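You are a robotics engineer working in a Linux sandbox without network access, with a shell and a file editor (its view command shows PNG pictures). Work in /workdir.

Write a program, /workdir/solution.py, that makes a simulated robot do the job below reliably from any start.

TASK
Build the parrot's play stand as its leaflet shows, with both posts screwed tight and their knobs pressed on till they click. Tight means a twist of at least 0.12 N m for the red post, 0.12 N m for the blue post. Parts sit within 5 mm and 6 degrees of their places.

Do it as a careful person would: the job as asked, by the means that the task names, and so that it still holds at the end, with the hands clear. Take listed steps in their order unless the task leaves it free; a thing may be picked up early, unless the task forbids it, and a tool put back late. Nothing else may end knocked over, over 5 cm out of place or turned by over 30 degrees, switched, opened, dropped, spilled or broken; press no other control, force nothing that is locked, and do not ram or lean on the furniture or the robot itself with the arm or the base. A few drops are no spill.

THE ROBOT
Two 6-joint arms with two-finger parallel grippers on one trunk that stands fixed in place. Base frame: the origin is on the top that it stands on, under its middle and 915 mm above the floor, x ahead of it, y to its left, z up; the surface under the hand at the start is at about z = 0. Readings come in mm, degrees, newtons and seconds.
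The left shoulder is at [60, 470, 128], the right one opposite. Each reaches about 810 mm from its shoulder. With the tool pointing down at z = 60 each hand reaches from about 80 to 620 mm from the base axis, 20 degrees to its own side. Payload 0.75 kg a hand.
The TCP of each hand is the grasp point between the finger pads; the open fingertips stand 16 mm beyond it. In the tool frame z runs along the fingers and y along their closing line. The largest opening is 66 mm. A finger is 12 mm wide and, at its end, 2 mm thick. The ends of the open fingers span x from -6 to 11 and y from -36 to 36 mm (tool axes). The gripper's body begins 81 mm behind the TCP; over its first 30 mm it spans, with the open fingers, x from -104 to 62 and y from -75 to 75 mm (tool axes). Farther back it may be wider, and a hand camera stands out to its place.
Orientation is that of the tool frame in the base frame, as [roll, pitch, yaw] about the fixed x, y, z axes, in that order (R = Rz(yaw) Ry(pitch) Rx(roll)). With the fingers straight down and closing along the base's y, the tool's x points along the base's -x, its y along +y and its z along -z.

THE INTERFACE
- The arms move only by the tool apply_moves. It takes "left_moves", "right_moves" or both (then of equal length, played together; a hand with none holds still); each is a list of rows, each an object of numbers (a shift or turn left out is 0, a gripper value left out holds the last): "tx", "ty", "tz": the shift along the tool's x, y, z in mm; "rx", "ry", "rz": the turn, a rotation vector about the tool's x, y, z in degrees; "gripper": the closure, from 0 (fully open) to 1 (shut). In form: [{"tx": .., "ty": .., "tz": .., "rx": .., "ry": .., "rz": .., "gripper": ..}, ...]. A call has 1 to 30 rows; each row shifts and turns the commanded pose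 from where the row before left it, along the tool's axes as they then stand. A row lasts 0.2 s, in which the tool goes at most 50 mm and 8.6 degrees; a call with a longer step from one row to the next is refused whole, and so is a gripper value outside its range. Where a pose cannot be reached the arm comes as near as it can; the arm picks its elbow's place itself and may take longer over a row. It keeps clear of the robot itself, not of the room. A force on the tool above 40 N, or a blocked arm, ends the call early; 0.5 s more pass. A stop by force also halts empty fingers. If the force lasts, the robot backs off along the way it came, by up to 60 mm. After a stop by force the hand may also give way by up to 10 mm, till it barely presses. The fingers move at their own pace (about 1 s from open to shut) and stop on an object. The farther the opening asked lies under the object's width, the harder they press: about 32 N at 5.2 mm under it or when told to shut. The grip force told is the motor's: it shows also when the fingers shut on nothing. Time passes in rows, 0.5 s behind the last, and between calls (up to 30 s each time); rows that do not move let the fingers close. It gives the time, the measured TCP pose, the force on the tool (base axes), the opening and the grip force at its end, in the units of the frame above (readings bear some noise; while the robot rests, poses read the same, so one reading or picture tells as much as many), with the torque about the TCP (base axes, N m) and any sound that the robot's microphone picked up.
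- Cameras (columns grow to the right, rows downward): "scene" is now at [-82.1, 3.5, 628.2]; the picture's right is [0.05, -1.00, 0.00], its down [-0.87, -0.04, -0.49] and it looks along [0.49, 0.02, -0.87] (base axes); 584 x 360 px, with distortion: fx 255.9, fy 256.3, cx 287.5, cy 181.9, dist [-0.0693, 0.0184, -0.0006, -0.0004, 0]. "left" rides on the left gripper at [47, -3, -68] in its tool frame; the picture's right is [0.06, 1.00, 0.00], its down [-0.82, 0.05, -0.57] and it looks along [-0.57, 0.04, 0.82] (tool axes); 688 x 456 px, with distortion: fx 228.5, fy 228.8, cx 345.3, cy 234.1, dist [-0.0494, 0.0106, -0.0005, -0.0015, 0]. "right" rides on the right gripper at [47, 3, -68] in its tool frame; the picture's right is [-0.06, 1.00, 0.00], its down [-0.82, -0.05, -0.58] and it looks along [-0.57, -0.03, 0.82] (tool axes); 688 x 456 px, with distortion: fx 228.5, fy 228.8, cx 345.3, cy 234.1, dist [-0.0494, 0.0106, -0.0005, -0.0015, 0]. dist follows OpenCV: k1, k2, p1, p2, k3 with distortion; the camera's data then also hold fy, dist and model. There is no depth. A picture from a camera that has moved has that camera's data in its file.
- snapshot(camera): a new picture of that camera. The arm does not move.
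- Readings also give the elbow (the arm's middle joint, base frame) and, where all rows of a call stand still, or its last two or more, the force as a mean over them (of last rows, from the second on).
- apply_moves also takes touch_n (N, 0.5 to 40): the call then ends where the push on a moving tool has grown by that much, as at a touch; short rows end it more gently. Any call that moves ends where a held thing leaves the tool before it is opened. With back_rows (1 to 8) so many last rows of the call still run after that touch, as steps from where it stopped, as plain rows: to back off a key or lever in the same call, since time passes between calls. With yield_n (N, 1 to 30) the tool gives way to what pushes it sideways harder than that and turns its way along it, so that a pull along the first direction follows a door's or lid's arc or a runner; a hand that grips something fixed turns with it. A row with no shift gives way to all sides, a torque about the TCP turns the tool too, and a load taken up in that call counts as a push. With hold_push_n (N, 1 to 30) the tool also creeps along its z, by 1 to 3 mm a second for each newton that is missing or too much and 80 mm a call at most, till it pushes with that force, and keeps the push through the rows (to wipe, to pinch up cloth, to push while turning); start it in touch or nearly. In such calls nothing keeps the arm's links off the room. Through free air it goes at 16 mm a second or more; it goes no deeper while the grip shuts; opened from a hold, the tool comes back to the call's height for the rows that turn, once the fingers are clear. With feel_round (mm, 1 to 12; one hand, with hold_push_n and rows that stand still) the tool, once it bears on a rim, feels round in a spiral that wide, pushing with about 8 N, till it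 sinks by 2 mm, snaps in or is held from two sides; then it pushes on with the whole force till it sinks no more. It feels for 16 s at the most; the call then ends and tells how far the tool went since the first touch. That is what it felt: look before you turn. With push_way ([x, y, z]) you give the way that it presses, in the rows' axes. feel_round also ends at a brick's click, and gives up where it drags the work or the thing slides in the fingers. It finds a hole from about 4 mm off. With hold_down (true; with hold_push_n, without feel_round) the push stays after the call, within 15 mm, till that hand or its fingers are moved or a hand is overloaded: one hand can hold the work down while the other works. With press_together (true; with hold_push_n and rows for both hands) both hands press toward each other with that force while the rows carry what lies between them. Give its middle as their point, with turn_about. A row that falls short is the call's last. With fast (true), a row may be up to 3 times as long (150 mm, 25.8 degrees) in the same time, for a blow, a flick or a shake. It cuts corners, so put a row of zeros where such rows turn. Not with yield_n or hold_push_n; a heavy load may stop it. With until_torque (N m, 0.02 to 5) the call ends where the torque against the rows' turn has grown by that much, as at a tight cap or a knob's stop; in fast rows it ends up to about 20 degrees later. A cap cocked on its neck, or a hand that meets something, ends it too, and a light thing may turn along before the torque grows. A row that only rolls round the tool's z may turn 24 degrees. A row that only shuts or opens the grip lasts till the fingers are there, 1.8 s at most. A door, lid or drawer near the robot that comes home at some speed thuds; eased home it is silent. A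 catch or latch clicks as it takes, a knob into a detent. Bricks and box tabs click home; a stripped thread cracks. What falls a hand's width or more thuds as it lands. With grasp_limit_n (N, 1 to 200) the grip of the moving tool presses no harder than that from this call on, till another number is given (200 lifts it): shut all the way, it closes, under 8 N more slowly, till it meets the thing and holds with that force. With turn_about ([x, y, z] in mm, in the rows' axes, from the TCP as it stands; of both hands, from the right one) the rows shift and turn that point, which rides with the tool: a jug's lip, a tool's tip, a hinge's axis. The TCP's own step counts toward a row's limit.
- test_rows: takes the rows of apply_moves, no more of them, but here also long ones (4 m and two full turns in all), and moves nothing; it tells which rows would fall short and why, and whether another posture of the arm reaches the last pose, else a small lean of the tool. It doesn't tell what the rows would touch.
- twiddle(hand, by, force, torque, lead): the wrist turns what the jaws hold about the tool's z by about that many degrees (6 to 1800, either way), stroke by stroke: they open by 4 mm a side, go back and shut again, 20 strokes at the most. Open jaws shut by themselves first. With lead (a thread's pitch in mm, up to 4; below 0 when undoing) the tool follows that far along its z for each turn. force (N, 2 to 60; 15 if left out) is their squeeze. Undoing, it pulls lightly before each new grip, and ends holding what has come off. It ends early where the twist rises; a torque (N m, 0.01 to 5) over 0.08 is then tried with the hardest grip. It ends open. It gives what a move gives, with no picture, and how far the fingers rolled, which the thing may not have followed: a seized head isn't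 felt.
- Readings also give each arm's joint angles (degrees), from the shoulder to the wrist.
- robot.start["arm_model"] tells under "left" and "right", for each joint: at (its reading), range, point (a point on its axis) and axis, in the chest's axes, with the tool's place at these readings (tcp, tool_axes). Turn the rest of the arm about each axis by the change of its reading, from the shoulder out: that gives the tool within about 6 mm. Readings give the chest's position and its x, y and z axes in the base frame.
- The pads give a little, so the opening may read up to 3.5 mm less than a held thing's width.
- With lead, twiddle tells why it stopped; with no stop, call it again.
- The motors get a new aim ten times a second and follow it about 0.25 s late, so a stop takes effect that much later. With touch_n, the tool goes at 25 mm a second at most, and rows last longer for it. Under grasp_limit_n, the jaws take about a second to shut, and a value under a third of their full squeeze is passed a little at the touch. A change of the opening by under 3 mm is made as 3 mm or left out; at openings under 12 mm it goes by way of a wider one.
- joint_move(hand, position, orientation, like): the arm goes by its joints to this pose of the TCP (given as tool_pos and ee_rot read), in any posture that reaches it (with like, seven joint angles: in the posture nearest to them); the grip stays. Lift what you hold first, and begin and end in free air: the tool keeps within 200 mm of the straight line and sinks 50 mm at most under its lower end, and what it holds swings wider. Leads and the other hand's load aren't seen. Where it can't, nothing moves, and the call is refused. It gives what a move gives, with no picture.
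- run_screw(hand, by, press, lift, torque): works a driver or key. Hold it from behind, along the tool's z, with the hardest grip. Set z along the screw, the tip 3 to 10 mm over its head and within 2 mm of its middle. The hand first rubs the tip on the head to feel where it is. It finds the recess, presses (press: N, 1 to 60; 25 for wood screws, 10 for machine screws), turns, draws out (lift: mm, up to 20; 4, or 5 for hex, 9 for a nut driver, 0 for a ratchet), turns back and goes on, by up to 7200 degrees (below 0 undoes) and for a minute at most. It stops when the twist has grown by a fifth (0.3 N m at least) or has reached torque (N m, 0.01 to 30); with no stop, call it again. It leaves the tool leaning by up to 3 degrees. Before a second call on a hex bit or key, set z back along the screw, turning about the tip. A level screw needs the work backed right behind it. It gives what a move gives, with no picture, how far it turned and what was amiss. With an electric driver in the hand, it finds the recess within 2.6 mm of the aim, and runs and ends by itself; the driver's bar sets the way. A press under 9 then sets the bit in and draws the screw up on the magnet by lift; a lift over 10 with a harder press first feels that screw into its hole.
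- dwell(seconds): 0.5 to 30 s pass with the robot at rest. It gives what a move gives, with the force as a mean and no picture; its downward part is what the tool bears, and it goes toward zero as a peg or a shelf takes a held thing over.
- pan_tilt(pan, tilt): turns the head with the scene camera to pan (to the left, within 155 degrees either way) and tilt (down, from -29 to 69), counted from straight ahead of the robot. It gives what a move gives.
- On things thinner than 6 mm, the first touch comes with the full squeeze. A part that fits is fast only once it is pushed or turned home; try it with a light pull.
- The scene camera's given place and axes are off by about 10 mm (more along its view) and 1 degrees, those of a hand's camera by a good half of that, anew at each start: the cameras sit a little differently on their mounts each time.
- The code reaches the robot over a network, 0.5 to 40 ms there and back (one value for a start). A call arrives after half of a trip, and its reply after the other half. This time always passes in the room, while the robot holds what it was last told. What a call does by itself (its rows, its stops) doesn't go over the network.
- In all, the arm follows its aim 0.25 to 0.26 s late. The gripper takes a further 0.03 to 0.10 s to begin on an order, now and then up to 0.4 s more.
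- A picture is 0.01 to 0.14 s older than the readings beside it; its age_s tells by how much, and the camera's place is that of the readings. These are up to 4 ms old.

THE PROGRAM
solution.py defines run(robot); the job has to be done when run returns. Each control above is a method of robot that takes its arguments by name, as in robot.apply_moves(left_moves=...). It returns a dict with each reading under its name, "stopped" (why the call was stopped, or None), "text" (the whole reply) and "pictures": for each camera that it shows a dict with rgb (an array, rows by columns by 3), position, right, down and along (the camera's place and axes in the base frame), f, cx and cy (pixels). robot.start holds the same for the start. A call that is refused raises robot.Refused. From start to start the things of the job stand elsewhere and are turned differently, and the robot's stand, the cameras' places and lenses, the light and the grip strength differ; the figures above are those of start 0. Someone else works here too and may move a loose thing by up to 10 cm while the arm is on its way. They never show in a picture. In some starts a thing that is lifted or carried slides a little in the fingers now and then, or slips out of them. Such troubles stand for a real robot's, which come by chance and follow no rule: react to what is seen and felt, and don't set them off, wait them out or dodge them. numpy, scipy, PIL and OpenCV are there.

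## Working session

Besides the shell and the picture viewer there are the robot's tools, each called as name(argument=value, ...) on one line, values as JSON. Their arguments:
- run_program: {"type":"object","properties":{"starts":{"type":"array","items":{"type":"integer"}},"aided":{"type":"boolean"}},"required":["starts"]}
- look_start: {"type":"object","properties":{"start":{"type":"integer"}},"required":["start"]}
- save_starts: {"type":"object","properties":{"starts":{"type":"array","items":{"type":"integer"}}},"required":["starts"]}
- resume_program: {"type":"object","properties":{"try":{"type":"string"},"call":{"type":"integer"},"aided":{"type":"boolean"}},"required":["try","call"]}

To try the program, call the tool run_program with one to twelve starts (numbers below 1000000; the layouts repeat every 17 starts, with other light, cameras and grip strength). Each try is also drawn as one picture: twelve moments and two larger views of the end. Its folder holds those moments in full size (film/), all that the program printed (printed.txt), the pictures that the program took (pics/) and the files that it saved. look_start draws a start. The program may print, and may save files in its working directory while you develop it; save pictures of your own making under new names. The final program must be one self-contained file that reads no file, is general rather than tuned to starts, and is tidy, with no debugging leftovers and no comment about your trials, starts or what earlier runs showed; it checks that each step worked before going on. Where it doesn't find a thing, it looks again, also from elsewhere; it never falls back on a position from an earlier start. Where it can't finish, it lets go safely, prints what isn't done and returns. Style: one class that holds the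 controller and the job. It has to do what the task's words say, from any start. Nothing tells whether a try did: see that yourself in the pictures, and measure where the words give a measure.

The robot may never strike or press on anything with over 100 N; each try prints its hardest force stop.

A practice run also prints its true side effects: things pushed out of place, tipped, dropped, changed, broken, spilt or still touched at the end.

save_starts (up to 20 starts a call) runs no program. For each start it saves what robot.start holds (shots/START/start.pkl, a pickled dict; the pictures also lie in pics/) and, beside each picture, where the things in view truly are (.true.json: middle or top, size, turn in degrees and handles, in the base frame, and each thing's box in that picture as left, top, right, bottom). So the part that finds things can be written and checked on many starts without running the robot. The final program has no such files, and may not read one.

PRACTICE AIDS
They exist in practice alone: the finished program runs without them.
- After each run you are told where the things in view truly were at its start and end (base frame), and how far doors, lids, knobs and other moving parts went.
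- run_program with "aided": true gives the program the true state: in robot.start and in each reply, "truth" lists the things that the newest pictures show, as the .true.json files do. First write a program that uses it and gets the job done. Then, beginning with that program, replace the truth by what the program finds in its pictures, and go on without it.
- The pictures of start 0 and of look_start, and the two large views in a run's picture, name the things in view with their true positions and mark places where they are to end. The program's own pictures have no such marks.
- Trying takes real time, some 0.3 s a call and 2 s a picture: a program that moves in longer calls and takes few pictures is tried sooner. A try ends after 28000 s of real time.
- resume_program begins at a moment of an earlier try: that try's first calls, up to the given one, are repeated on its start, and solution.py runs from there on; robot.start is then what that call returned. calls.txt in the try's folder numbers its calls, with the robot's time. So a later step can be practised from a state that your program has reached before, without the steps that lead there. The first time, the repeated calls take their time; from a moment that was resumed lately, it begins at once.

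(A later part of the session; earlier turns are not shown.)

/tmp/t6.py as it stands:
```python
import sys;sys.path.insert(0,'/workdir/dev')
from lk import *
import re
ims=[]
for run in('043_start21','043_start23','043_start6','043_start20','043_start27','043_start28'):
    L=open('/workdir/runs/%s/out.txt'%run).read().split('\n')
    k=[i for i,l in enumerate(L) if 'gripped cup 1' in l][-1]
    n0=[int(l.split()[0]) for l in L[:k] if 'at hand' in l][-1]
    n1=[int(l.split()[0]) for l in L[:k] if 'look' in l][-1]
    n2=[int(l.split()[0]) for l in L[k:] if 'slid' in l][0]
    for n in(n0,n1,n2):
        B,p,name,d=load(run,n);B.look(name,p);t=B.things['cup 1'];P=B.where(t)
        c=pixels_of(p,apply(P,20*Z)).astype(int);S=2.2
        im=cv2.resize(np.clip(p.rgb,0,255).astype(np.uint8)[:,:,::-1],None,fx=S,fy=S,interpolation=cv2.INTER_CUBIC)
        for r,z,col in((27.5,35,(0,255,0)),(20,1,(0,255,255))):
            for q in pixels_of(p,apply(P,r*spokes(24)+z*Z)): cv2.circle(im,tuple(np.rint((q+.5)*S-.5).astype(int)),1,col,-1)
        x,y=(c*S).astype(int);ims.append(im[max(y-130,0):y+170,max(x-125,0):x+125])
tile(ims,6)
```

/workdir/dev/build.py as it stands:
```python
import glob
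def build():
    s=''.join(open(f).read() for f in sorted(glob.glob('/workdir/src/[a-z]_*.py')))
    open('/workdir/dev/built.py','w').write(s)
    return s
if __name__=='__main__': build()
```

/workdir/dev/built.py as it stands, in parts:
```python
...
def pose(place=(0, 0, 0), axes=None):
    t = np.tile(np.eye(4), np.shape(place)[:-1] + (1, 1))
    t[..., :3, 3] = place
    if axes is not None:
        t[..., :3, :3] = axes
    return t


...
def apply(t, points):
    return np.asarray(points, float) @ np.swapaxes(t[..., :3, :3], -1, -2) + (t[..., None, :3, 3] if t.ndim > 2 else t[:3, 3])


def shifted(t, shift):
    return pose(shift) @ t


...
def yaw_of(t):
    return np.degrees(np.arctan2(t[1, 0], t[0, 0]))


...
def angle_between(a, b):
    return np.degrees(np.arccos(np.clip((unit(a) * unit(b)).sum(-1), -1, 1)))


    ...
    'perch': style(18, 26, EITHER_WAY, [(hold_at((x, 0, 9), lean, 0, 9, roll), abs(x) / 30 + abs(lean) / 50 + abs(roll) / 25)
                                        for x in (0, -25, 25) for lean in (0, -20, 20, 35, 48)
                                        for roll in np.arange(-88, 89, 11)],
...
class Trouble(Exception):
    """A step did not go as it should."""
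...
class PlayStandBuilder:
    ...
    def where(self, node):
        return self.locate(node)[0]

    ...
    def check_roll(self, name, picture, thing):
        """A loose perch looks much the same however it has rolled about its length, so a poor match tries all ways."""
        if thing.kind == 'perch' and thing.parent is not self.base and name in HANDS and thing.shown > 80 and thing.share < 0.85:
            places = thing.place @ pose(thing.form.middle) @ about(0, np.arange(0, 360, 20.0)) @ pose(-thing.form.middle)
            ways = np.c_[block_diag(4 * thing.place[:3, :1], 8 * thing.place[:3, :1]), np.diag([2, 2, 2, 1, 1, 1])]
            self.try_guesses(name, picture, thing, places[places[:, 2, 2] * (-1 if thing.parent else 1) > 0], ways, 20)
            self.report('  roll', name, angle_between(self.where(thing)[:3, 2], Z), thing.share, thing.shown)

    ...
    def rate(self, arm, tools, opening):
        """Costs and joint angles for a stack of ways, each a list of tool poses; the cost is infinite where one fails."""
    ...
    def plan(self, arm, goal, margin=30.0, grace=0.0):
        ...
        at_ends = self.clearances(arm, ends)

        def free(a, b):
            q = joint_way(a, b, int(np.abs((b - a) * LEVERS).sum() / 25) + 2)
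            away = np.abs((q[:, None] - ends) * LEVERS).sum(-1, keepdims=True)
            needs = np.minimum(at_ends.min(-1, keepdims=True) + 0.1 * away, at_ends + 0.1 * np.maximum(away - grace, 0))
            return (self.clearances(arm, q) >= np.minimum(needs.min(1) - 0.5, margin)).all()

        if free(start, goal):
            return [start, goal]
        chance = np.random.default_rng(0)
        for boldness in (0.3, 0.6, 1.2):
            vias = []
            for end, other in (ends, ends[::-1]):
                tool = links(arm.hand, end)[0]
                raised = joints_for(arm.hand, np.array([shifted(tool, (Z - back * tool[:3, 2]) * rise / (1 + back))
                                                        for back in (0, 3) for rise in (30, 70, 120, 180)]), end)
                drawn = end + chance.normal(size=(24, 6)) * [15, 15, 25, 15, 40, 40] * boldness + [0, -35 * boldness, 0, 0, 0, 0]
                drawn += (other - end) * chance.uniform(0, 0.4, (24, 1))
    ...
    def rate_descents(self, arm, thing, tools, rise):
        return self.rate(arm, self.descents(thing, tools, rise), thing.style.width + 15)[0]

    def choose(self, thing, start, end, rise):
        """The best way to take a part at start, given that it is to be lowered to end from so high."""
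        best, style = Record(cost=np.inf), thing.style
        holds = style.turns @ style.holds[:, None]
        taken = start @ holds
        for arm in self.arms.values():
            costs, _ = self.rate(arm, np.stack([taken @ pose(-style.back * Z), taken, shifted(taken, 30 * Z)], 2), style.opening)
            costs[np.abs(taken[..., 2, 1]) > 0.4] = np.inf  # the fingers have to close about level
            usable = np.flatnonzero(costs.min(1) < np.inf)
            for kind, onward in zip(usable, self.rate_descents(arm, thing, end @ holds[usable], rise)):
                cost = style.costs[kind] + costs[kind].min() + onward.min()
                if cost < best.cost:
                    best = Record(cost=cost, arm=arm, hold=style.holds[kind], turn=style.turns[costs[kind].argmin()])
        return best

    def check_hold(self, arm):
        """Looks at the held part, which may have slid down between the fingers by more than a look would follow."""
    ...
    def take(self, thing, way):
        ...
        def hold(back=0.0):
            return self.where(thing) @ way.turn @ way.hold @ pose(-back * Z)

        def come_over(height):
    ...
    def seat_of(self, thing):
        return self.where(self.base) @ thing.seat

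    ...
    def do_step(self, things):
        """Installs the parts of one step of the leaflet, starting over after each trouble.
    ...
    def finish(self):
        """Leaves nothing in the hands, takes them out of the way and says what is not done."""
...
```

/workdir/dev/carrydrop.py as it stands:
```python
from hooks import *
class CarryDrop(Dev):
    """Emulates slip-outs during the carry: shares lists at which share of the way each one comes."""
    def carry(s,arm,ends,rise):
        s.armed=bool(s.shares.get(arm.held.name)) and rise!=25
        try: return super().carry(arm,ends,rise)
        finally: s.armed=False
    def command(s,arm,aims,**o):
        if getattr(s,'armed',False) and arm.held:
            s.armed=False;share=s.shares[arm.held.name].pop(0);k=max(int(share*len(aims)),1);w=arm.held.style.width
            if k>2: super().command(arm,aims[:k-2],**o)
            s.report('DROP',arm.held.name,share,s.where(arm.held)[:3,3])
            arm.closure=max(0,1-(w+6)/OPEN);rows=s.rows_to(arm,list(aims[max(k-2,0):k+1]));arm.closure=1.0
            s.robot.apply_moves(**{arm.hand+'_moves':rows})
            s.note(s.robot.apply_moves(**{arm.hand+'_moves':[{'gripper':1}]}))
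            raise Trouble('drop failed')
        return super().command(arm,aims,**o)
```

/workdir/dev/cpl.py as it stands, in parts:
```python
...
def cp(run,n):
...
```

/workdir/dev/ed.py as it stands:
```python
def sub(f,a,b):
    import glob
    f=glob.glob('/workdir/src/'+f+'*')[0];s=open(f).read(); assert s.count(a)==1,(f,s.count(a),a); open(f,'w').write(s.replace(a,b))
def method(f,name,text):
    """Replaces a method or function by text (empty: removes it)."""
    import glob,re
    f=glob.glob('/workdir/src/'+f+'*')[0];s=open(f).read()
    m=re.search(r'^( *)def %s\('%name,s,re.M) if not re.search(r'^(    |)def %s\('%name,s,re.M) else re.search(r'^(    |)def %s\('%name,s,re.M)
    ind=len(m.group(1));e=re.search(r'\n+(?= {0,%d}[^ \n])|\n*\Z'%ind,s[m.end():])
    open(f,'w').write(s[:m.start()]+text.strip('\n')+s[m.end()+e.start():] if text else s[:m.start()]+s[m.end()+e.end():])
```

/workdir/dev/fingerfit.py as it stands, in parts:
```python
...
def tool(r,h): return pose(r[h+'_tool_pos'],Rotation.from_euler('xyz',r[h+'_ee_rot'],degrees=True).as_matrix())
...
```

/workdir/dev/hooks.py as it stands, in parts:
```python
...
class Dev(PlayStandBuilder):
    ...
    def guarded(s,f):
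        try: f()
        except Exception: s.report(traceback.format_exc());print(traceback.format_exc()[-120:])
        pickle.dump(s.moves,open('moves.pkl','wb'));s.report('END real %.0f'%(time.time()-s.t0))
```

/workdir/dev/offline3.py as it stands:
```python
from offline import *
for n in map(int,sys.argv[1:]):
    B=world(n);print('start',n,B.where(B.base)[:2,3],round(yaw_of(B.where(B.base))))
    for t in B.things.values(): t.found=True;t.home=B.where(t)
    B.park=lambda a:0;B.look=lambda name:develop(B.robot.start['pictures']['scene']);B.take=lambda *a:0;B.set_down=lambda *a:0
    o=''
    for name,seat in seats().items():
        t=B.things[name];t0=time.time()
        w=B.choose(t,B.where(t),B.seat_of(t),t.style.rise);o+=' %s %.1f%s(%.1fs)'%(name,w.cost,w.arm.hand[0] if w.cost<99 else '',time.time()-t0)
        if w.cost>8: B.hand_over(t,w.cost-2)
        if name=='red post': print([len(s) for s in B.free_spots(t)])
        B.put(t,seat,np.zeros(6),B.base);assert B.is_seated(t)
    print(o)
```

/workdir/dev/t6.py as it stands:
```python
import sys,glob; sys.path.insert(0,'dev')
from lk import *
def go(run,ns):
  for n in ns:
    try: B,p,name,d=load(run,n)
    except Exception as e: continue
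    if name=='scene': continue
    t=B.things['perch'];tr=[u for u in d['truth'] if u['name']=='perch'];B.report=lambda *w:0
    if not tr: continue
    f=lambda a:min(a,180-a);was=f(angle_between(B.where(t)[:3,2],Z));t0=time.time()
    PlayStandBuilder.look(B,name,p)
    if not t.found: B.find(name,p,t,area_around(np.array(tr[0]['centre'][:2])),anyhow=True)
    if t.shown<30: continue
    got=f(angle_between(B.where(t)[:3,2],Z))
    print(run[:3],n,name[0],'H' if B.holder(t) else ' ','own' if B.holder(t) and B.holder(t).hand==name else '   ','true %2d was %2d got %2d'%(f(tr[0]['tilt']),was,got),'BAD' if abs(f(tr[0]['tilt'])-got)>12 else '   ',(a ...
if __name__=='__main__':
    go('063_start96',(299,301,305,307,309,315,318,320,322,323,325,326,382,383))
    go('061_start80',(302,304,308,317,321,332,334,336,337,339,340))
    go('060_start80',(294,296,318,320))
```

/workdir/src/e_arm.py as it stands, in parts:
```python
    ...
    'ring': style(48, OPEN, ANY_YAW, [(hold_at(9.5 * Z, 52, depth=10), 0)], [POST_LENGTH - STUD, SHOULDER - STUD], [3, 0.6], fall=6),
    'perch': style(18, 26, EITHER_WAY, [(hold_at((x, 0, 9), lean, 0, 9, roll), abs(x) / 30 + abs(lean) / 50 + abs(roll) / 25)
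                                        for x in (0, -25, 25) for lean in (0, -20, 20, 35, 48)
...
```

```bash
cd /workdir; python3 - <<'E'
import sys; sys.path.insert(0,'dev')
from ed import *
sub('g_',"""        if free(start, goal):
            return [start, goal]
""","""        if at_ends[1].min() < -6:
            return None
        if free(start, goal):
            return [start, goal]
""")
sub('i_',"""            return self.where(thing) @ way.turn @ way.hold @ pose(-back * Z)
""","""            tool = self.where(thing) @ way.turn @ way.hold @ pose(-back * Z)
            if abs(tool[2, 1]) > 0.55:
                raise Trouble(f'the {thing.name} does not lie as it seemed')
            return tool
""")
method('i_','choose','''
    def choose(self, thing, start, end, rise):
        """The best way to take a part at start, with the fingers closing about level, to lower it to end from so high."""
        best, style = Record(cost=np.inf), thing.style
        holds = style.turns @ style.holds[:, None]
        level = np.abs((start @ holds)[..., 2, 1]) < 0.4
        taken, costs = start @ holds[level], np.full(level.shape, np.inf)
        for arm in self.arms.values():
            costs[level] = self.rate(arm, np.stack([taken @ pose(-style.back * Z), taken, shifted(taken, 30 * Z)], 1), style.opening)[0]
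            usable = np.flatnonzero(costs.min(1) < np.inf)
            for kind, onward in zip(usable, self.rate_descents(arm, thing, end @ holds[usable], rise)):
                cost = style.costs[kind] + costs[kind].min() + onward.min()
                if cost < best.cost:
                    best = Record(cost=cost, arm=arm, hold=style.holds[kind], turn=style.turns[costs[kind].argmin()])
        return best
''')
sub('e_',"for x in (0, -25, 25) for lean in (0, -20, 20, 35, 48)","for x in range(-75, 76, 25) for lean in (0, -20, 20, 35, 48)")
sub('f_',"np.diag([2, 2, 2, 1, 1, 1])]\n            self.try","np.diag([2.5, 2.5, 2.5, 1.2, 1.2, 1.2])]\n            self.try")
E
python3 dev/build.py; python3 dev/t6.py | grep -c BAD; python3 dev/offline3.py 0 2 4 7 12 2>&1 | sed -E 's/\([0-9.]+s\)//g' > /tmp/after3.txt; diff /tmp/after2.txt /tmp/after3.txt
cat > solution.py <<'E'
import sys; sys.path.insert(0,'/workdir/dev')
from carrydrop import *
def run(robot):
    B=Dev(robot,'/workdir/runs/065_start96/cp/342.pkl');B.limit=700;B.most_troubles=5
    B.guarded(lambda:(B.do_step([B.things['perch']]),B.finish()))
E
```

```text
4
3c3
<  red post 2.4l blue post 2.3l yellow ring 7.8r green ring 4.9l perch 5.4r red knob 3.7l blue knob 2.5l side 1 1.7r side 2 1.3r rung 1 0.2r rung 2 0.2r rung 3 0.4r rung 4 0.2r cup 1 1.2l cup 2 0.2l
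---
>  red post 2.4l blue post 2.3l yellow ring 7.8r green ring 4.9l perch 4.7r red knob 3.7l blue knob 2.5l side 1 1.7r side 2 1.3r rung 1 0.2r rung 2 0.2r rung 3 0.4r rung 4 0.2r cup 1 1.2l cup 2 0.2l
```

resume_program(try="065_start96", call=342, aided=true)

```text
start 96: the program ran to its end; ended at 584 s after 56 calls; force stops 0; side effects: none; picture: runs/066_start96/film.png
truly, at the start (base frame, mm): play stand base middle [267.0, -91.0, 18.0], turned -89.0 degrees; ladder side middle [355.0, -372.0, 72.0], turned 4.0 degrees; ladder side middle [415.0, -368.0, 72.0], turned 4.0 degrees; ladder rung middle [252.0, -326.0, 12.0], turned -86.0 degrees; ladder rung middle [256.0, -386.0, 12.0], turned -86.0 degrees; ladder rung middle [261.0, -446.0, 12.0], turned -86.0 degrees; ladder rung middle [265.0, -505.0, 12.0], turned -86.0 degrees; treat cup middle [197.0, 327.0, 22.0], turned -93.0 degrees; treat cup middle [193.0, 237.0, 22.0], turned -93.0 degrees; yellow chew ring middle [404.0, -489.0, 13.0], turned -86.0 degrees; green chew ring middle [275.0, 199.0, 13.0], turned -93.0 degrees; perch middle [277.0, 136.0, 14.0], turned -3.0 degrees; red post middle [370.0, 319.0, 111.0], turned -93.0 degrees; red knob middle [283.0, 333.0, 18.0], turned -93.0 degrees; blue post middle [367.0, 244.0, 111.0], turned -93.0 degrees; blue knob middle [280.0, 271.0, 18.0], turned -93.0 degrees
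truly, at the end (base frame, mm): play stand base middle [263.0, -92.0, 18.0], turned -90.0 degrees; ladder side middle [355.0, -372.0, 72.0], turned 4.0 degrees; ladder side middle [415.0, -368.0, 72.0], turned 4.0 degrees; ladder rung middle [252.0, -326.0, 12.0], turned -86.0 degrees; ladder rung middle [256.0, -386.0, 12.0], turned -86.0 degrees; ladder rung middle [261.0, -446.0, 12.0], turned -86.0 degrees; ladder rung middle [265.0, -505.0, 12.0], turned -86.0 degrees; treat cup middle [197.0, 327.0, 22.0], turned -93.0 degrees; treat cup middle [193.0, 238.0, 22.0], turned -93.0 degrees; yellow chew ring middle [335.0, 15.0, 34.0], turned -116.0 degrees; green chew ring middle [333.0, -200.0, 34.0], turned -155.0 degrees; perch middle [335.0, -93.0, 195.0], turned 90.0 degrees; red post middle [335.0, 16.0, 115.0], turned -59.0 degrees; red knob middle [283.0, 333.0, 18.0], turned -93.0 degrees; blue post middle [334.0, -200.0, 115.0], turned -113.0 degrees; blue knob middle [280.0, 272.0, 18.0], turned -93.0 degrees
Not done: red knob, blue knob, side 1, side 2, rung 1, rung 2, rung 3, rung 4, cup 1, cup 2
```

```bash
cd /workdir; grep -v "  look\|  miss\|  aim\|CHECKP\| left bb\| right bb" runs/066_start96/out.txt | cut -c1-130 | head -60
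```

```text
 348   493   roll right 3.59 0.39 162.1
 348   493   cand perch right 0.6 [358.58 -61.    26.  ] 0.39 162
 348   493   roll right 1.76 0.42 136.57
 348   493   cand perch right 0.57 [ 358.58 -133.     26.  ] 0.42 137
 352   502   roll left 3.29 0.59 123.81
 352   502   cand perch left 0.57 [304.58  75.     2.5 ] 0.59 124
 352   502   roll left 0.69 0.5 133.75
 352   502   cand perch left 0.57 [322.58  73.     2.5 ] 0.5 134
 352   502   roll left 1.72 0.39 154.91
 352   502   cand perch left 0.52 [358.58  71.     2.5 ] 0.39 155
 354   507   cand perch scene 0.95 [282.   82.    2.5] 0.8 111
 356   511   roll left 0.65 0.74 178.66
 357   511 scene bb:82/314 rk:100/19 bk:100/19 pp:83/110 s1:86/79 s2:89/84 r1:87/44 r2:70/43 r3:88/44 r4:78/43 c1:84/43 c2:93/44
 357   511 way perch 5.69 right [ 5.43  0.   16.6 ]
 361   523 scene bb:93/138 rk:100/19 bk:100/19 pp:88/64 s1:88/79 s2:82/76 r1:0/0 r2:67/30 r3:0/0 r4:0/12 c1:90/43 c2:80/44
 366   533 DOUBT rung 4 0.0 True [ 0.82  0.12  0.01 -0.    0.    0.15]
 369   541 at hand 0.98 168.0
 372   543    TRUTH ladder side [ 415. -368.   72.] 4.0 0
 372   543    TRUTH ladder rung [ 256. -386.   12.] -86.0 90
 372   543    TRUTH ladder rung [ 261. -446.   12.] -86.0 90
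 372   543    TRUTH ladder rung [ 265. -505.   12.] -86.0 90
 372   543    TRUTH treat cup [193. 238.  22.] -93.0 0
 372   545 gripped perch 16.2 26.7
 374   546 in hand [-0.91 -0.06  1.08  0.08 -0.46  0.17]
 377   558 slid [-0.38  0.05 -0.01 -0.15  0.1  -0.08] 0.85 147.0
 379   563   roll right 0.4 0.84 147.0
 383   565   roll left 1.61 0.85 175.53
 386   566   roll left 0.12 0.84 170.78
 389   568   roll left 1.45 0.81 172.53
 389   568 rim [ 0.33  0.55 -0.3   0.56 -0.58  1.4  -3.89] -2.81
 392   571 rim [ 0.61 -0.44  0.94 -0.44 -0.01 -0.28 -2.72] -2.69
 396   574 left at [ 0.75 -0.55  0.32  0.03 -0.28  0.1 ] 0.93 165.61
 398   584 END real 100
```

```bash
cd /workdir; grep -n "'perch': style" -A3 src/e_arm.py; python3 - <<'E'
import sys; sys.path.insert(0,'dev')
from ed import *
sub('e_',"abs(x) / 30 + abs(lean) / 50 + abs(roll) / 25)","(abs(x) / 28) ** 1.7 + abs(lean) / 50 + abs(roll) / 25)")
E
python3 dev/build.py; python3 dev/offline3.py 0 2 4 7 12 2>&1 | sed -E 's/\([0-9.]+s\)//g' > /tmp/after3.txt; diff /tmp/after2.txt /tmp/after3.txt
cat > dev/t8.py <<'E'
import sys; sys.path.insert(0,'dev')
from cpl import *
for n in (357,367,387,401):
    B=cp('065_start96',n);t=B.things['perch'];t0=time.time()
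    w=B.choose(t,B.where(t),B.seat_of(t),t.style.rise)
    print(n,apply(B.where(t),9*Z).round(),round(yaw_of(B.where(t))),round(angle_between(B.where(t)[:3,2],Z)),round(w.cost,1),(w.arm.hand,w.hold[:3,3].round(),w.hold[:3,2].round(2)) if w.cost<99 else '',round(time.time()-t0,1))
E
python3 dev/t8.py
```

```text
132:    'perch': style(18, 26, EITHER_WAY, [(hold_at((x, 0, 9), lean, 0, 9, roll), abs(x) / 30 + abs(lean) / 50 + abs(roll) / 25)
133-                                        for x in range(-75, 76, 25) for lean in (0, -20, 20, 35, 48)
134-                                        for roll in np.arange(-88, 89, 11)],
135-                   [POST_LENGTH - SHOULDER], [0.6], POST_X * X),
3c3
<  red post 2.4l blue post 2.3l yellow ring 7.8r green ring 4.9l perch 5.4r red knob 3.7l blue knob 2.5l side 1 1.7r side 2 1.3r rung 1 0.2r rung 2 0.2r rung 3 0.4r rung 4 0.2r cup 1 1.2l cup 2 0.2l
---
>  red post 2.4l blue post 2.3l yellow ring 7.8r green ring 4.9l perch 5.3r red knob 3.7l blue knob 2.5l side 1 1.7r side 2 1.3r rung 1 0.2r rung 2 0.2r rung 3 0.4r rung 4 0.2r cup 1 1.2l cup 2 0.2l
357 [383.  41.   7.] 96 86 inf  0.1
367 [383.  41.   7.] 96 86 inf  0.1
387 [383.  41.   7.] 96 87 inf  0.1
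401 [381.  42.  16.] 97 4 4.2 ('left', array([-53.,   0.,  18.]), array([ 0.57,  0.  , -0.82])) 0.2
```

```bash
cd /workdir; ls; wc -l src/*.py; df -h . | tail -1
```

```text
dev
pics
runs
shots
solution.py
src
src_035
src_038
src_042
src_044
src_058
src_062
src_old
start0
   114 src/a_geometry.py
   193 src/b_shapes.py
   114 src/c_parts.py
   180 src/d_vision.py
   156 src/e_arm.py
   374 src/f_belief.py
   277 src/g_motion.py
    71 src/h_survey.py
   369 src/i_handling.py
   247 src/j_job.py
  2095 total
/dev/vda        252G   18G   64G  22% /
```

```bash
cd /workdir; python3 dev/build.py; cp dev/dev_solution.py solution.py; cat solution.py; cat src/i_handling.py
```

```text
import sys; sys.path.insert(0,'/workdir/dev')
from hooks import *
def run(robot):
    B=Dev(robot);B.limit=1300;B.most_troubles=9
    B.guarded(B.run)

    # ------------------------------------------------------------ steering by sight

    def other(self, arm):
        return self.arms[HANDS[arm.hand == 'left']]

    def tool_for(self, arm, node, place):
        return place if node is arm.tool else place @ inverse(node.place)

    def look_both(self, arm):
        """Looks with a hand's camera, and with the other one if it is watching; each thing keeps its better match."""
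        self.look(arm.hand)
        if self.watching:
            matches = [(thing.share, thing.shown) for thing in self.known()]
            self.look(self.other(arm).hand)
            for thing, match in zip(self.known(), matches):
                thing.share, thing.shown = max(match, (thing.share, thing.shown), key=lambda match: match[0] * min(match[1], 15))

    def after_contact(self, arm):
        self.loosen(self.base, (0.5, 0.5, 0, 0, 0, 0.2))
        self.allow_slip(arm, 0.7)
        self.look_both(arm)

    def offsets(self, arm, node, goal, landing=False):
        """How a node, the tool or what it holds, lies to a goal.

        errors holds the sideways misses of its two ends, its tilt and its height, and rates how each joint changes
        them.  With landing, the misses and the tilt are those that it would have if the shoulder alone lowered it there.
        """
        place, slopes = self.locate(node)
        joints, misses = slopes[:, arm.at[:6]], apply(place, node.ends) - apply(goal, node.ends)
        shifts = np.array([joints[:3] + cross(joints[3:].T, end).T for end in apply(place, node.ends)])
        both = np.c_[np.r_[misses[:, :2].ravel(), gap(goal, place)[3:5], misses[:, 2].mean()],
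                     np.vstack([*shifts[:, :2], joints[3:5], shifts[:, 2].mean(0)])]
        if landing:
            both[:6] -= np.outer(both[:6, 2], both[6] / both[6, 2])
        return Record(errors=both[:, 0], rates=both[:, 1:], aside=sideways(both[:, 0]), tilt=length(both[4:6, 0]),
                      height=both[6, 0], lowest=misses[:, 2].min(), highest=misses[:, 2].max())

    def approach(self, arm, node, goal, now, height, leave):
        """Takes a step toward a pose so high over the goal: by the wrist if that will do, else by the whole arm."""
        errors = now.errors - height * np.eye(7)[6]
        if now.aside > 45 or now.tilt > 30:
            raise Trouble(f'the {arm.hand} hand is far from where it should be')
        change = trim(errors, now.rates, WRIST)
        if abs((errors + now.rates @ change)[6]) > leave:
            change = trim(errors, now.rates, WRIST + SHOULDER_JOINT)
        rest = errors + now.rates @ change
        if now.aside < 6 and abs(errors[6]) < 12 and sideways(rest) < 0.4 and length(rest[4:6]) < 1.4:
            self.creep(arm, change)
        else:
            self.glide(arm, self.tool_for(arm, node, shifted(goal, height * Z)), 6.0)

    def steer(self, arm, node, goal, within, tries=3, looked=False, target=None):
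        """Brings a node to the pose that goal() gives, with a look before each step; a target has to stay in its place."""
        for attempt in range(tries + 3):
            if attempt or not looked:
                self.look(arm.hand)
            if target and target.share < 0.3 and target.shown > 15:
                raise Trouble(f'the {target.name} is not where it was')
            now, leave = self.offsets(arm, node, goal()), max(within, 1.8)
            self.report('  miss', now.errors, now.aside)
            spare = 2.0 * max(attempt - tries + 1, 0)
            if now.aside < within + spare and max(abs(now.height), now.tilt) < leave + spare:
                return
            self.approach(arm, node, goal(), now, 0, leave - 0.5)
        raise Trouble(f'the {arm.hand} hand does not get where it should')

    def reach(self, arm, tool):
        q = self.joints_to(arm, tool)
        if leeway(q - arm.errors[:6]) < -2.5:
            raise Trouble(f'the {arm.hand} arm cannot reach')
        self.travel(arm, q)

    def back_off(self, arm, distance):
        self.glide(arm, self.where(arm.tool) @ pose(-distance * Z))

    def lift(self, arm, height):
        """Raises the tool straight up, or by the shoulder alone where the arm is too far stretched for that."""
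        tool = shifted(self.where(arm.tool), height * Z)
        if self.reaches(arm, tool):
            self.glide(arm, tool, 10.0, free=False)
        else:
            self.creep(arm, height / self.offsets(arm, arm.tool, tool).rates[6, 1] * SHOULDER_JOINT, free=False)

    # ------------------------------------------------------------ taking and leaving

    def descents(self, thing, tools, rise):
        """The ways of the tool that lower a part from so high to where the tool has these poses, and back off from it."""
        led = shifted(tools[..., None, :, :], np.linspace(rise, 0, int(rise / 45) + 2)[:, None] * Z)
        return np.concatenate([led, led[..., -1:, :, :] @ pose(-thing.style.back * Z)], -3)

    def rate_descents(self, arm, thing, tools, rise):
        return self.rate(arm, self.descents(thing, tools, rise), thing.style.width + 15)[0]

    def choose(self, thing, start, end, rise):
        """The best way to take a part at start, with the fingers closing about level, to lower it to end from so high."""
        best, style = Record(cost=np.inf), thing.style
        holds = style.turns @ style.holds[:, None]
        level = np.abs((start @ holds)[..., 2, 1]) < 0.4
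        taken, costs = start @ holds[level], np.full(level.shape, np.inf)
        for arm in self.arms.values():
            costs[level] = self.rate(arm, np.stack([taken @ pose(-style.back * Z), taken, shifted(taken, 30 * Z)], 1), style.opening)[0]
            usable = np.flatnonzero(costs.min(1) < np.inf)
            for kind, onward in zip(usable, self.rate_descents(arm, thing, end @ holds[usable], rise)):
                cost = style.costs[kind] + costs[kind].min() + onward.min()
                if cost < best.cost:
                    best = Record(cost=cost, arm=arm, hold=style.holds[kind], turn=style.turns[costs[kind].argmin()])
        return best

    def check_hold(self, arm):
        """Looks at the held part, which may have slid down between the fingers by more than a look would follow."""
        thing, held, down = arm.held, arm.held.place, -self.where(arm.tool)[2, :3] * [1, 0, 1]
        self.allow_slip(arm, 1)
        picture = self.look(arm.hand)
        self.try_guesses(arm.hand, picture, thing, shifted(held, np.outer((7, 14, 22, 30), down)),
                         np.c_[np.r_[4 * down, 0, 0, 0], 2 * self.slips(thing)], 0.08 * thing.shown + 4)

    def take(self, thing, way):
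        """Picks a part up."""
        def hold(back=0.0):
            tool = self.where(thing) @ way.turn @ way.hold @ pose(-back * Z)
            if abs(tool[2, 1]) > 0.55:
                raise Trouble(f'the {thing.name} does not lie as it seemed')
            return tool

        def come_over(height):
            self.park(self.other(arm))
            arm.closure = 1 - style.opening / OPEN
            self.reach(arm, shifted(hold(style.back), height * Z))

        arm, style, heights = way.arm, thing.style, np.array([45, 30, 15, 0])
        come_over(heights[(self.rate(arm, shifted(hold(style.back), heights[:, None] * Z)[:, None], style.opening)[0] < np.inf).argmax()])
        if self.check_on_parts(arm):
            raise Trouble('a part has been moved')
        come_over(0)
        self.loosen(thing, (1.5, 1.5, 0, 0, 0, turnable(thing.form, thing.place)))
        picture = self.look(arm.hand)
        self.report('at hand', thing.share, thing.shown)
        if thing.share < 0.65 and self.has_moved(arm.hand, picture, thing) or thing.share < 0.4:
            thing.found = False
            raise Trouble(f'the {thing.name} is not where it was')
        self.steer(arm, arm.tool, lambda: hold(style.back), 2.5, 2, looked=True, target=thing)
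        self.glide(arm, hold(), 8.0)
        self.steer(arm, arm.tool, hold, 1.5, 2, target=thing)
        self.grip(arm, 0, grasp_limit_n=200)
        self.report('gripped', thing.name, arm.opening, self.reading[arm.hand + '_finger_force'])
        if not -6 < arm.opening - style.width < 3:
            raise Trouble(f'the fingers have missed the {thing.name}')
        start = self.where(thing) @ way.turn
        self.put(thing, inverse(self.where(arm.tool)) @ start, np.full(6, 1.2), arm.tool)
        arm.held, arm.taken, arm.grasped = thing, (start, self.where(arm.tool)), arm.opening
        self.lift(arm, 30)
        self.check_hold(arm)
        self.report('in hand', gap(inverse(way.hold), thing.place))
        risen = self.offsets(arm, thing, start)
        if risen.highest < 6:
            self.let_go(arm, start, (3, 3, 0.7, 0.5, 0.5, 3 * turnable(thing.form, start)))
            raise Trouble(f'the {thing.name} has slid back to where it was')
        if risen.lowest < 22:
            self.lift(arm, 35 - risen.lowest)

    def carry(self, arm, ends, rise):
        """Takes the held part to so high over the best of these poses, and tells which that is."""
        thing = arm.held
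        for attempt in range(3):
            held = thing.place
            tools = ends @ inverse(held)
            costs = self.rate_descents(arm, thing, tools, rise)
            if costs.min() == np.inf:
                raise Misheld(f'the {thing.name} cannot be put there as it is held')
            self.reach(arm, shifted(tools[costs.argmin()], rise * Z))
            self.check_hold(arm)
            self.report('slid', gap(held, thing.place), thing.share, thing.shown)
            if length(gap(held, thing.place).reshape(2, 3)).max() < 7:
                break
        return costs.argmin()

    def let_go(self, arm, place, spreads, parent=None):
        """Opens the fingers round the held part, which should come to rest at that place, backs off and looks at it."""
        thing, arm.held = arm.held, None
        self.put(thing, place, spreads, parent)
        self.grip(arm, thing.style.width + 15)
        self.back_off(arm, thing.style.back)
        self.look_both(arm)

    def free_spots(self, thing):
        """Lists of poses at which a part could rest: on the base, and then on the bare table between the arms."""
        lies = thing.form.lies[0][None] if thing.kind != 'post' else about(2, np.arange(0, 360, 45.0)) @ thing.form.lies[1]
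        others = [other for other in self.known() if other is not thing and other is not self.base]
        spots = (self.where(self.base) @ pose(lattice([0], (-70, -30, 5), [BASE_TOP]))[:, None] @ lies).reshape(-1, 4, 4)
        beads = moved_spheres(shifted(spots, 2 * Z), thing.form.beads)
        yield spots[(self.room(beads, others).min(1) > 15) & (self.room(beads, [self.base]).min(1) > 0) & (thing.kind != 'post')]
        for arm in self.arms.values():
            self.park(arm)
        picture = self.look('scene')
        xs, ys = np.arange(20.0, 520, 4), np.arange(-260.0, 260, 4)
        pixels = pixels_of(picture, lattice(xs, ys, [0])).reshape(len(xs), len(ys), 2)
        light, strength = [cv2.medianBlur(sample(image, pixels), 5) for image in (picture.light, picture.strength)]
        bare = (light > np.percentile(light, 85) - 0.17) & (strength < 0.11) & in_view(picture, pixels)
        room = 4 * cv2.distanceTransform(np.pad(bare, 1).astype(np.uint8), cv2.DIST_L2, 5)[1:-1, 1:-1]
        spots = (pose(lattice(xs[::4], ys[::4], [0]))[:, None] @ lies).reshape(-1, 4, 4)
        beads = moved_spheres(spots, thing.form.beads)
        spots = spots[(sample(room, (beads[..., 1::-1] - [ys[0], xs[0]]) / 4) > beads[..., 3] + 8).all(1)]
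        yield spots[np.argsort(np.max([length(spots[:, :3, 3] - shoulder) for shoulder in SHOULDERS.values()], 0))][:40]

    def hand_over(self, thing, worth):
        """Sets a part down at a spot from where it can be taken to its seat, if both ways cost less than it is worth."""
        best = (worth, None, None)
        for spots in self.free_spots(thing):
            for spot in spots:
                onward = self.choose(thing, spot, self.seat_of(thing), thing.style.rise)
                way = self.choose(thing, self.where(thing), spot, 25) if onward.cost < best[0] else onward
                if way.cost + onward.cost < best[0]:
                    best = (way.cost + onward.cost, way, spot)
            if best[1]:
                break
        _, way, spot = best
        if way:
            self.report('hand over', best[0], spot[:3, 3], way.arm.hand)
            self.take(thing, way)
            self.set_down(way.arm, spot[None])

    def set_down(self, arm, spots):
        """Leaves the held part at the best of these spots, from as low as the hand can get with it."""
        thing = arm.held
        ends = (np.asarray(spots)[:, None] @ thing.style.turns).reshape(-1, 4, 4)
        fall = next((fall for fall in (0, 4, 7, 14, 23, 33) if
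                     self.rate_descents(arm, thing, self.tool_for(arm, thing, shifted(ends, fall * Z)), 25).min() < 6 + fall / 4), 33)
        spot = ends[self.carry(arm, shifted(ends, fall * Z), 25)]
        self.steer(arm, thing, lambda: shifted(spot, (15 + fall) * Z), 4.0, 1)
        spot = pose(np.r_[self.where(thing)[:2, 3], spot[2, 3]], spot[:3, :3])
        self.glide(arm, self.tool_for(arm, thing, shifted(spot, (fall - 2) * Z)), 4.0, free=False)
        self.let_go(arm, spot, (3, 3, 0.7, 0.3, 0.3, 3 * turnable(thing.form, spot)))

    def put_back(self, arm):
        """Leaves the held part where it was taken from, with the hand turned as it was then."""
        thing, (place, tool) = arm.held, arm.taken
        tool = shifted(tool, apply(place, thing.form.middle) - apply(tool @ thing.place, thing.form.middle))
        dip = apply(place, thing.form.beads[:, :3])[:, 2].min() - apply(tool @ thing.place, thing.form.beads[:, :3])[:, 2].min()
        self.reach(arm, shifted(tool, (30 + dip) * Z))
        with suppress(Trouble):
            self.glide(arm, tool, 4.0, free=False)
        self.let_go(arm, place, (4, 4, 0.7, 0.5, 0.5, 4 * turnable(thing.form, place)))

    def put_aside(self, arm):
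        """Leaves the held part at any free spot, or else where it came from."""
        for spots in self.free_spots(arm.held):
            try:
                if len(spots):
                    return self.set_down(arm, spots)
            except Trouble:
                if not arm.held:
                    raise
        self.put_back(arm)

    # ------------------------------------------------------------ fitting

    def seat_of(self, thing):
        return self.where(self.base) @ thing.seat

    def is_seated(self, thing):
        """Whether a part is believed to rest at its seat, fast or not."""
        if not thing.found or self.holder(thing):
            return False
        place = inverse(self.seat_of(thing)) @ self.where(thing)
        ends = apply(place, thing.ends)
        misses = min(ends - thing.ends, ends[::-1] - thing.ends, key=lambda misses: length(misses).max())
        upright = angle_between(place[:3, 2], Z) <= thing.style.tilt
        return upright and length(misses[:, :2]).max() < 5 and -9 < misses[:, 2].min() and misses[:, 2].max() < thing.style.rest + 4

    def hover(self, arm, goal, within):
        """Brings the held part just over goal(), to where it is about to land on it."""
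        for attempt in range(8):
            now = self.offsets(arm, arm.held, goal(), landing=True)
            self.report('  aim', now.errors, now.aside)
            if now.aside < within + 0.9 and now.tilt < 1.6 and 0.7 < now.lowest and now.height < 11 or attempt == 7:
                return now
            self.approach(arm, arm.held, goal(), now, 4.5 + now.height - now.lowest, 2.5)
            self.look_both(arm)

    def work_in(self, arm, goal, depth, rubs=RUBS):
        """Rubs the held part about on what it bears on till it has sunk so far under goal(); tells whether it did.

        Each rub aims so far short along the part's x, and swings it so far along its x, along its y and about its z.
        A part that has begun to sink is pushed on instead.
        """
        rubs, pushes = list(rubs), 2
        while True:
            self.after_contact(arm)
            now = self.offsets(arm, arm.held, goal(0))
            self.report('rim', now.errors, now.highest)
            sinking = pushes > 0 and now.height < -1.7 and now.highest < -0.6
            if now.highest < -depth or not (rubs or sinking) or now.aside > 7 or now.tilt > 5:
                return now.highest < -depth
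            rub, pushes = RUBS[0] if sinking else rubs.pop(0), pushes - sinking
            aim = goal(rub[0])
            now = self.offsets(arm, arm.held, aim)
            across = unit(np.cross(Z, np.diff(apply(aim, arm.held.ends), axis=0)[0]))[:2]
            swings = np.array([np.tile(aim[:2, 0], 2), np.tile(aim[:2, 1], 2), np.r_[across, -across]]) * np.c_[list(rub[1:])]
            steps = [trim(np.r_[errors, 0, 0, 0], now.rates, WRIST, level=True) for errors in (now.errors[:4], *swings)]
            down = (1.8 if sinking else 0.9) + max(now.lowest, 0)
            self.wiggle(arm, steps[0] - down / now.rates[6, 1] * SHOULDER_JOINT, np.array(steps[1:]))

    def pass_rim(self, arm, seat, rim, within):
        """Lowers the held part past a rim; seat(height) gives its pose that high over its seat."""
        def goal(short):
            return shifted(seat(rim), aside) @ pose(-short * np.sign(cant) * X) @ about(1, cant)

        thing, style = arm.held, arm.held.style
        cants = style.cant * np.array(BOTH)
        cant = cants[self.rate(arm, (seat(rim) @ about(1, cants) @ inverse(thing.place))[:, None], arm.opening)[0].argmin()]
        drift = np.zeros(3)
        for attempt in range(7):
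            aside = 0.35 * np.sqrt(attempt) * turn(137 * attempt * Z) @ X - drift
            now = self.hover(arm, lambda: goal(style.rubs[0][0]), within)
            change = trim(np.r_[now.errors[:6], 0], now.rates, WRIST)
            self.creep(arm, change - (now.highest + now.rates[6] @ change + 3.5) / now.rates[6, 1] * SHOULDER_JOINT, free=False)
            if self.work_in(arm, goal, 2.2, style.rubs):
                return
            now = self.offsets(arm, thing, seat(rim))
            drift[:2] = np.clip(0.5 * drift[:2] + 0.25 * (now.errors[:2] + now.errors[2:4]), -1.2, 1.2)
            self.lift(arm, 6 - min(now.lowest, 0))
            self.after_contact(arm)
            if self.rate_descents(arm, thing, self.tool_for(arm, thing, seat(0))[None], rim)[0] == np.inf:
                raise Misheld(f'the {thing.name} has turned too far in the fingers')
        raise Trouble(f'the {thing.name} does not go in')

    def fetch(self, thing):
        """Takes a part so that it can be brought to its seat, by way of the other hand if need be."""
        for attempt in range(2):
            way = self.choose(thing, self.where(thing), self.seat_of(thing), thing.style.rise)
            if way.cost < (np.inf if attempt else 8):
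                self.report('way', thing.name, way.cost, way.arm.hand, way.hold[:3, 3])
                return self.take(thing, way)
            if not attempt:
                self.hand_over(thing, way.cost - 2)
        raise Blocked(f'no hand can take the {thing.name} to its place')

    def bring(self, arm):
        """Takes the held part to its seat and leaves it there."""
        thing, style = arm.held, arm.held.style
        spin = style.turns[self.carry(arm, self.seat_of(thing) @ style.turns, style.rise)]

        def seat(height):
            return shifted(self.seat_of(thing) @ spin, height * Z)

        self.checkpoint('hover')
        way = self.descents(thing, self.tool_for(arm, thing, seat(0)), style.rise)
        self.watching = style.within[-1] < 1 and self.watch(self.other(arm), apply(seat(style.rims[-1] + 3), style.ends), way)
        self.look_both(arm)
        if self.base.share < 0.3 and self.base.shown > 40:
            self.base.found = False
            raise Trouble('the base is not where it was')
        for rim, within in zip(style.rims, style.within):
            self.pass_rim(arm, seat, rim, within)
        low = style.rest + style.fall
        for height in np.linspace(rim - 5, low - 2.5, int(rim / 45) + 2)[1:]:
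            self.glide(arm, self.tool_for(arm, thing, seat(height)), 5.0, free=False)
            if height > low:
                self.after_contact(arm)
        if not self.work_in(arm, lambda short: seat(low + 3), 0):
            raise Trouble(f'the {thing.name} does not go all the way down')
        place = thing.seat if style.fall else inverse(self.where(self.base)) @ self.where(thing)
        self.let_go(arm, place, np.full(6, 0.8 if style.fall else 1.5), self.base)
        self.watching = False
        self.report('left at', gap(seat(0), self.where(thing)), thing.share, thing.shown)
        if not self.is_seated(thing) or thing.share < 0.35 and thing.shown > 15:
            raise Trouble(f'the {thing.name} has not stayed in its place')
```

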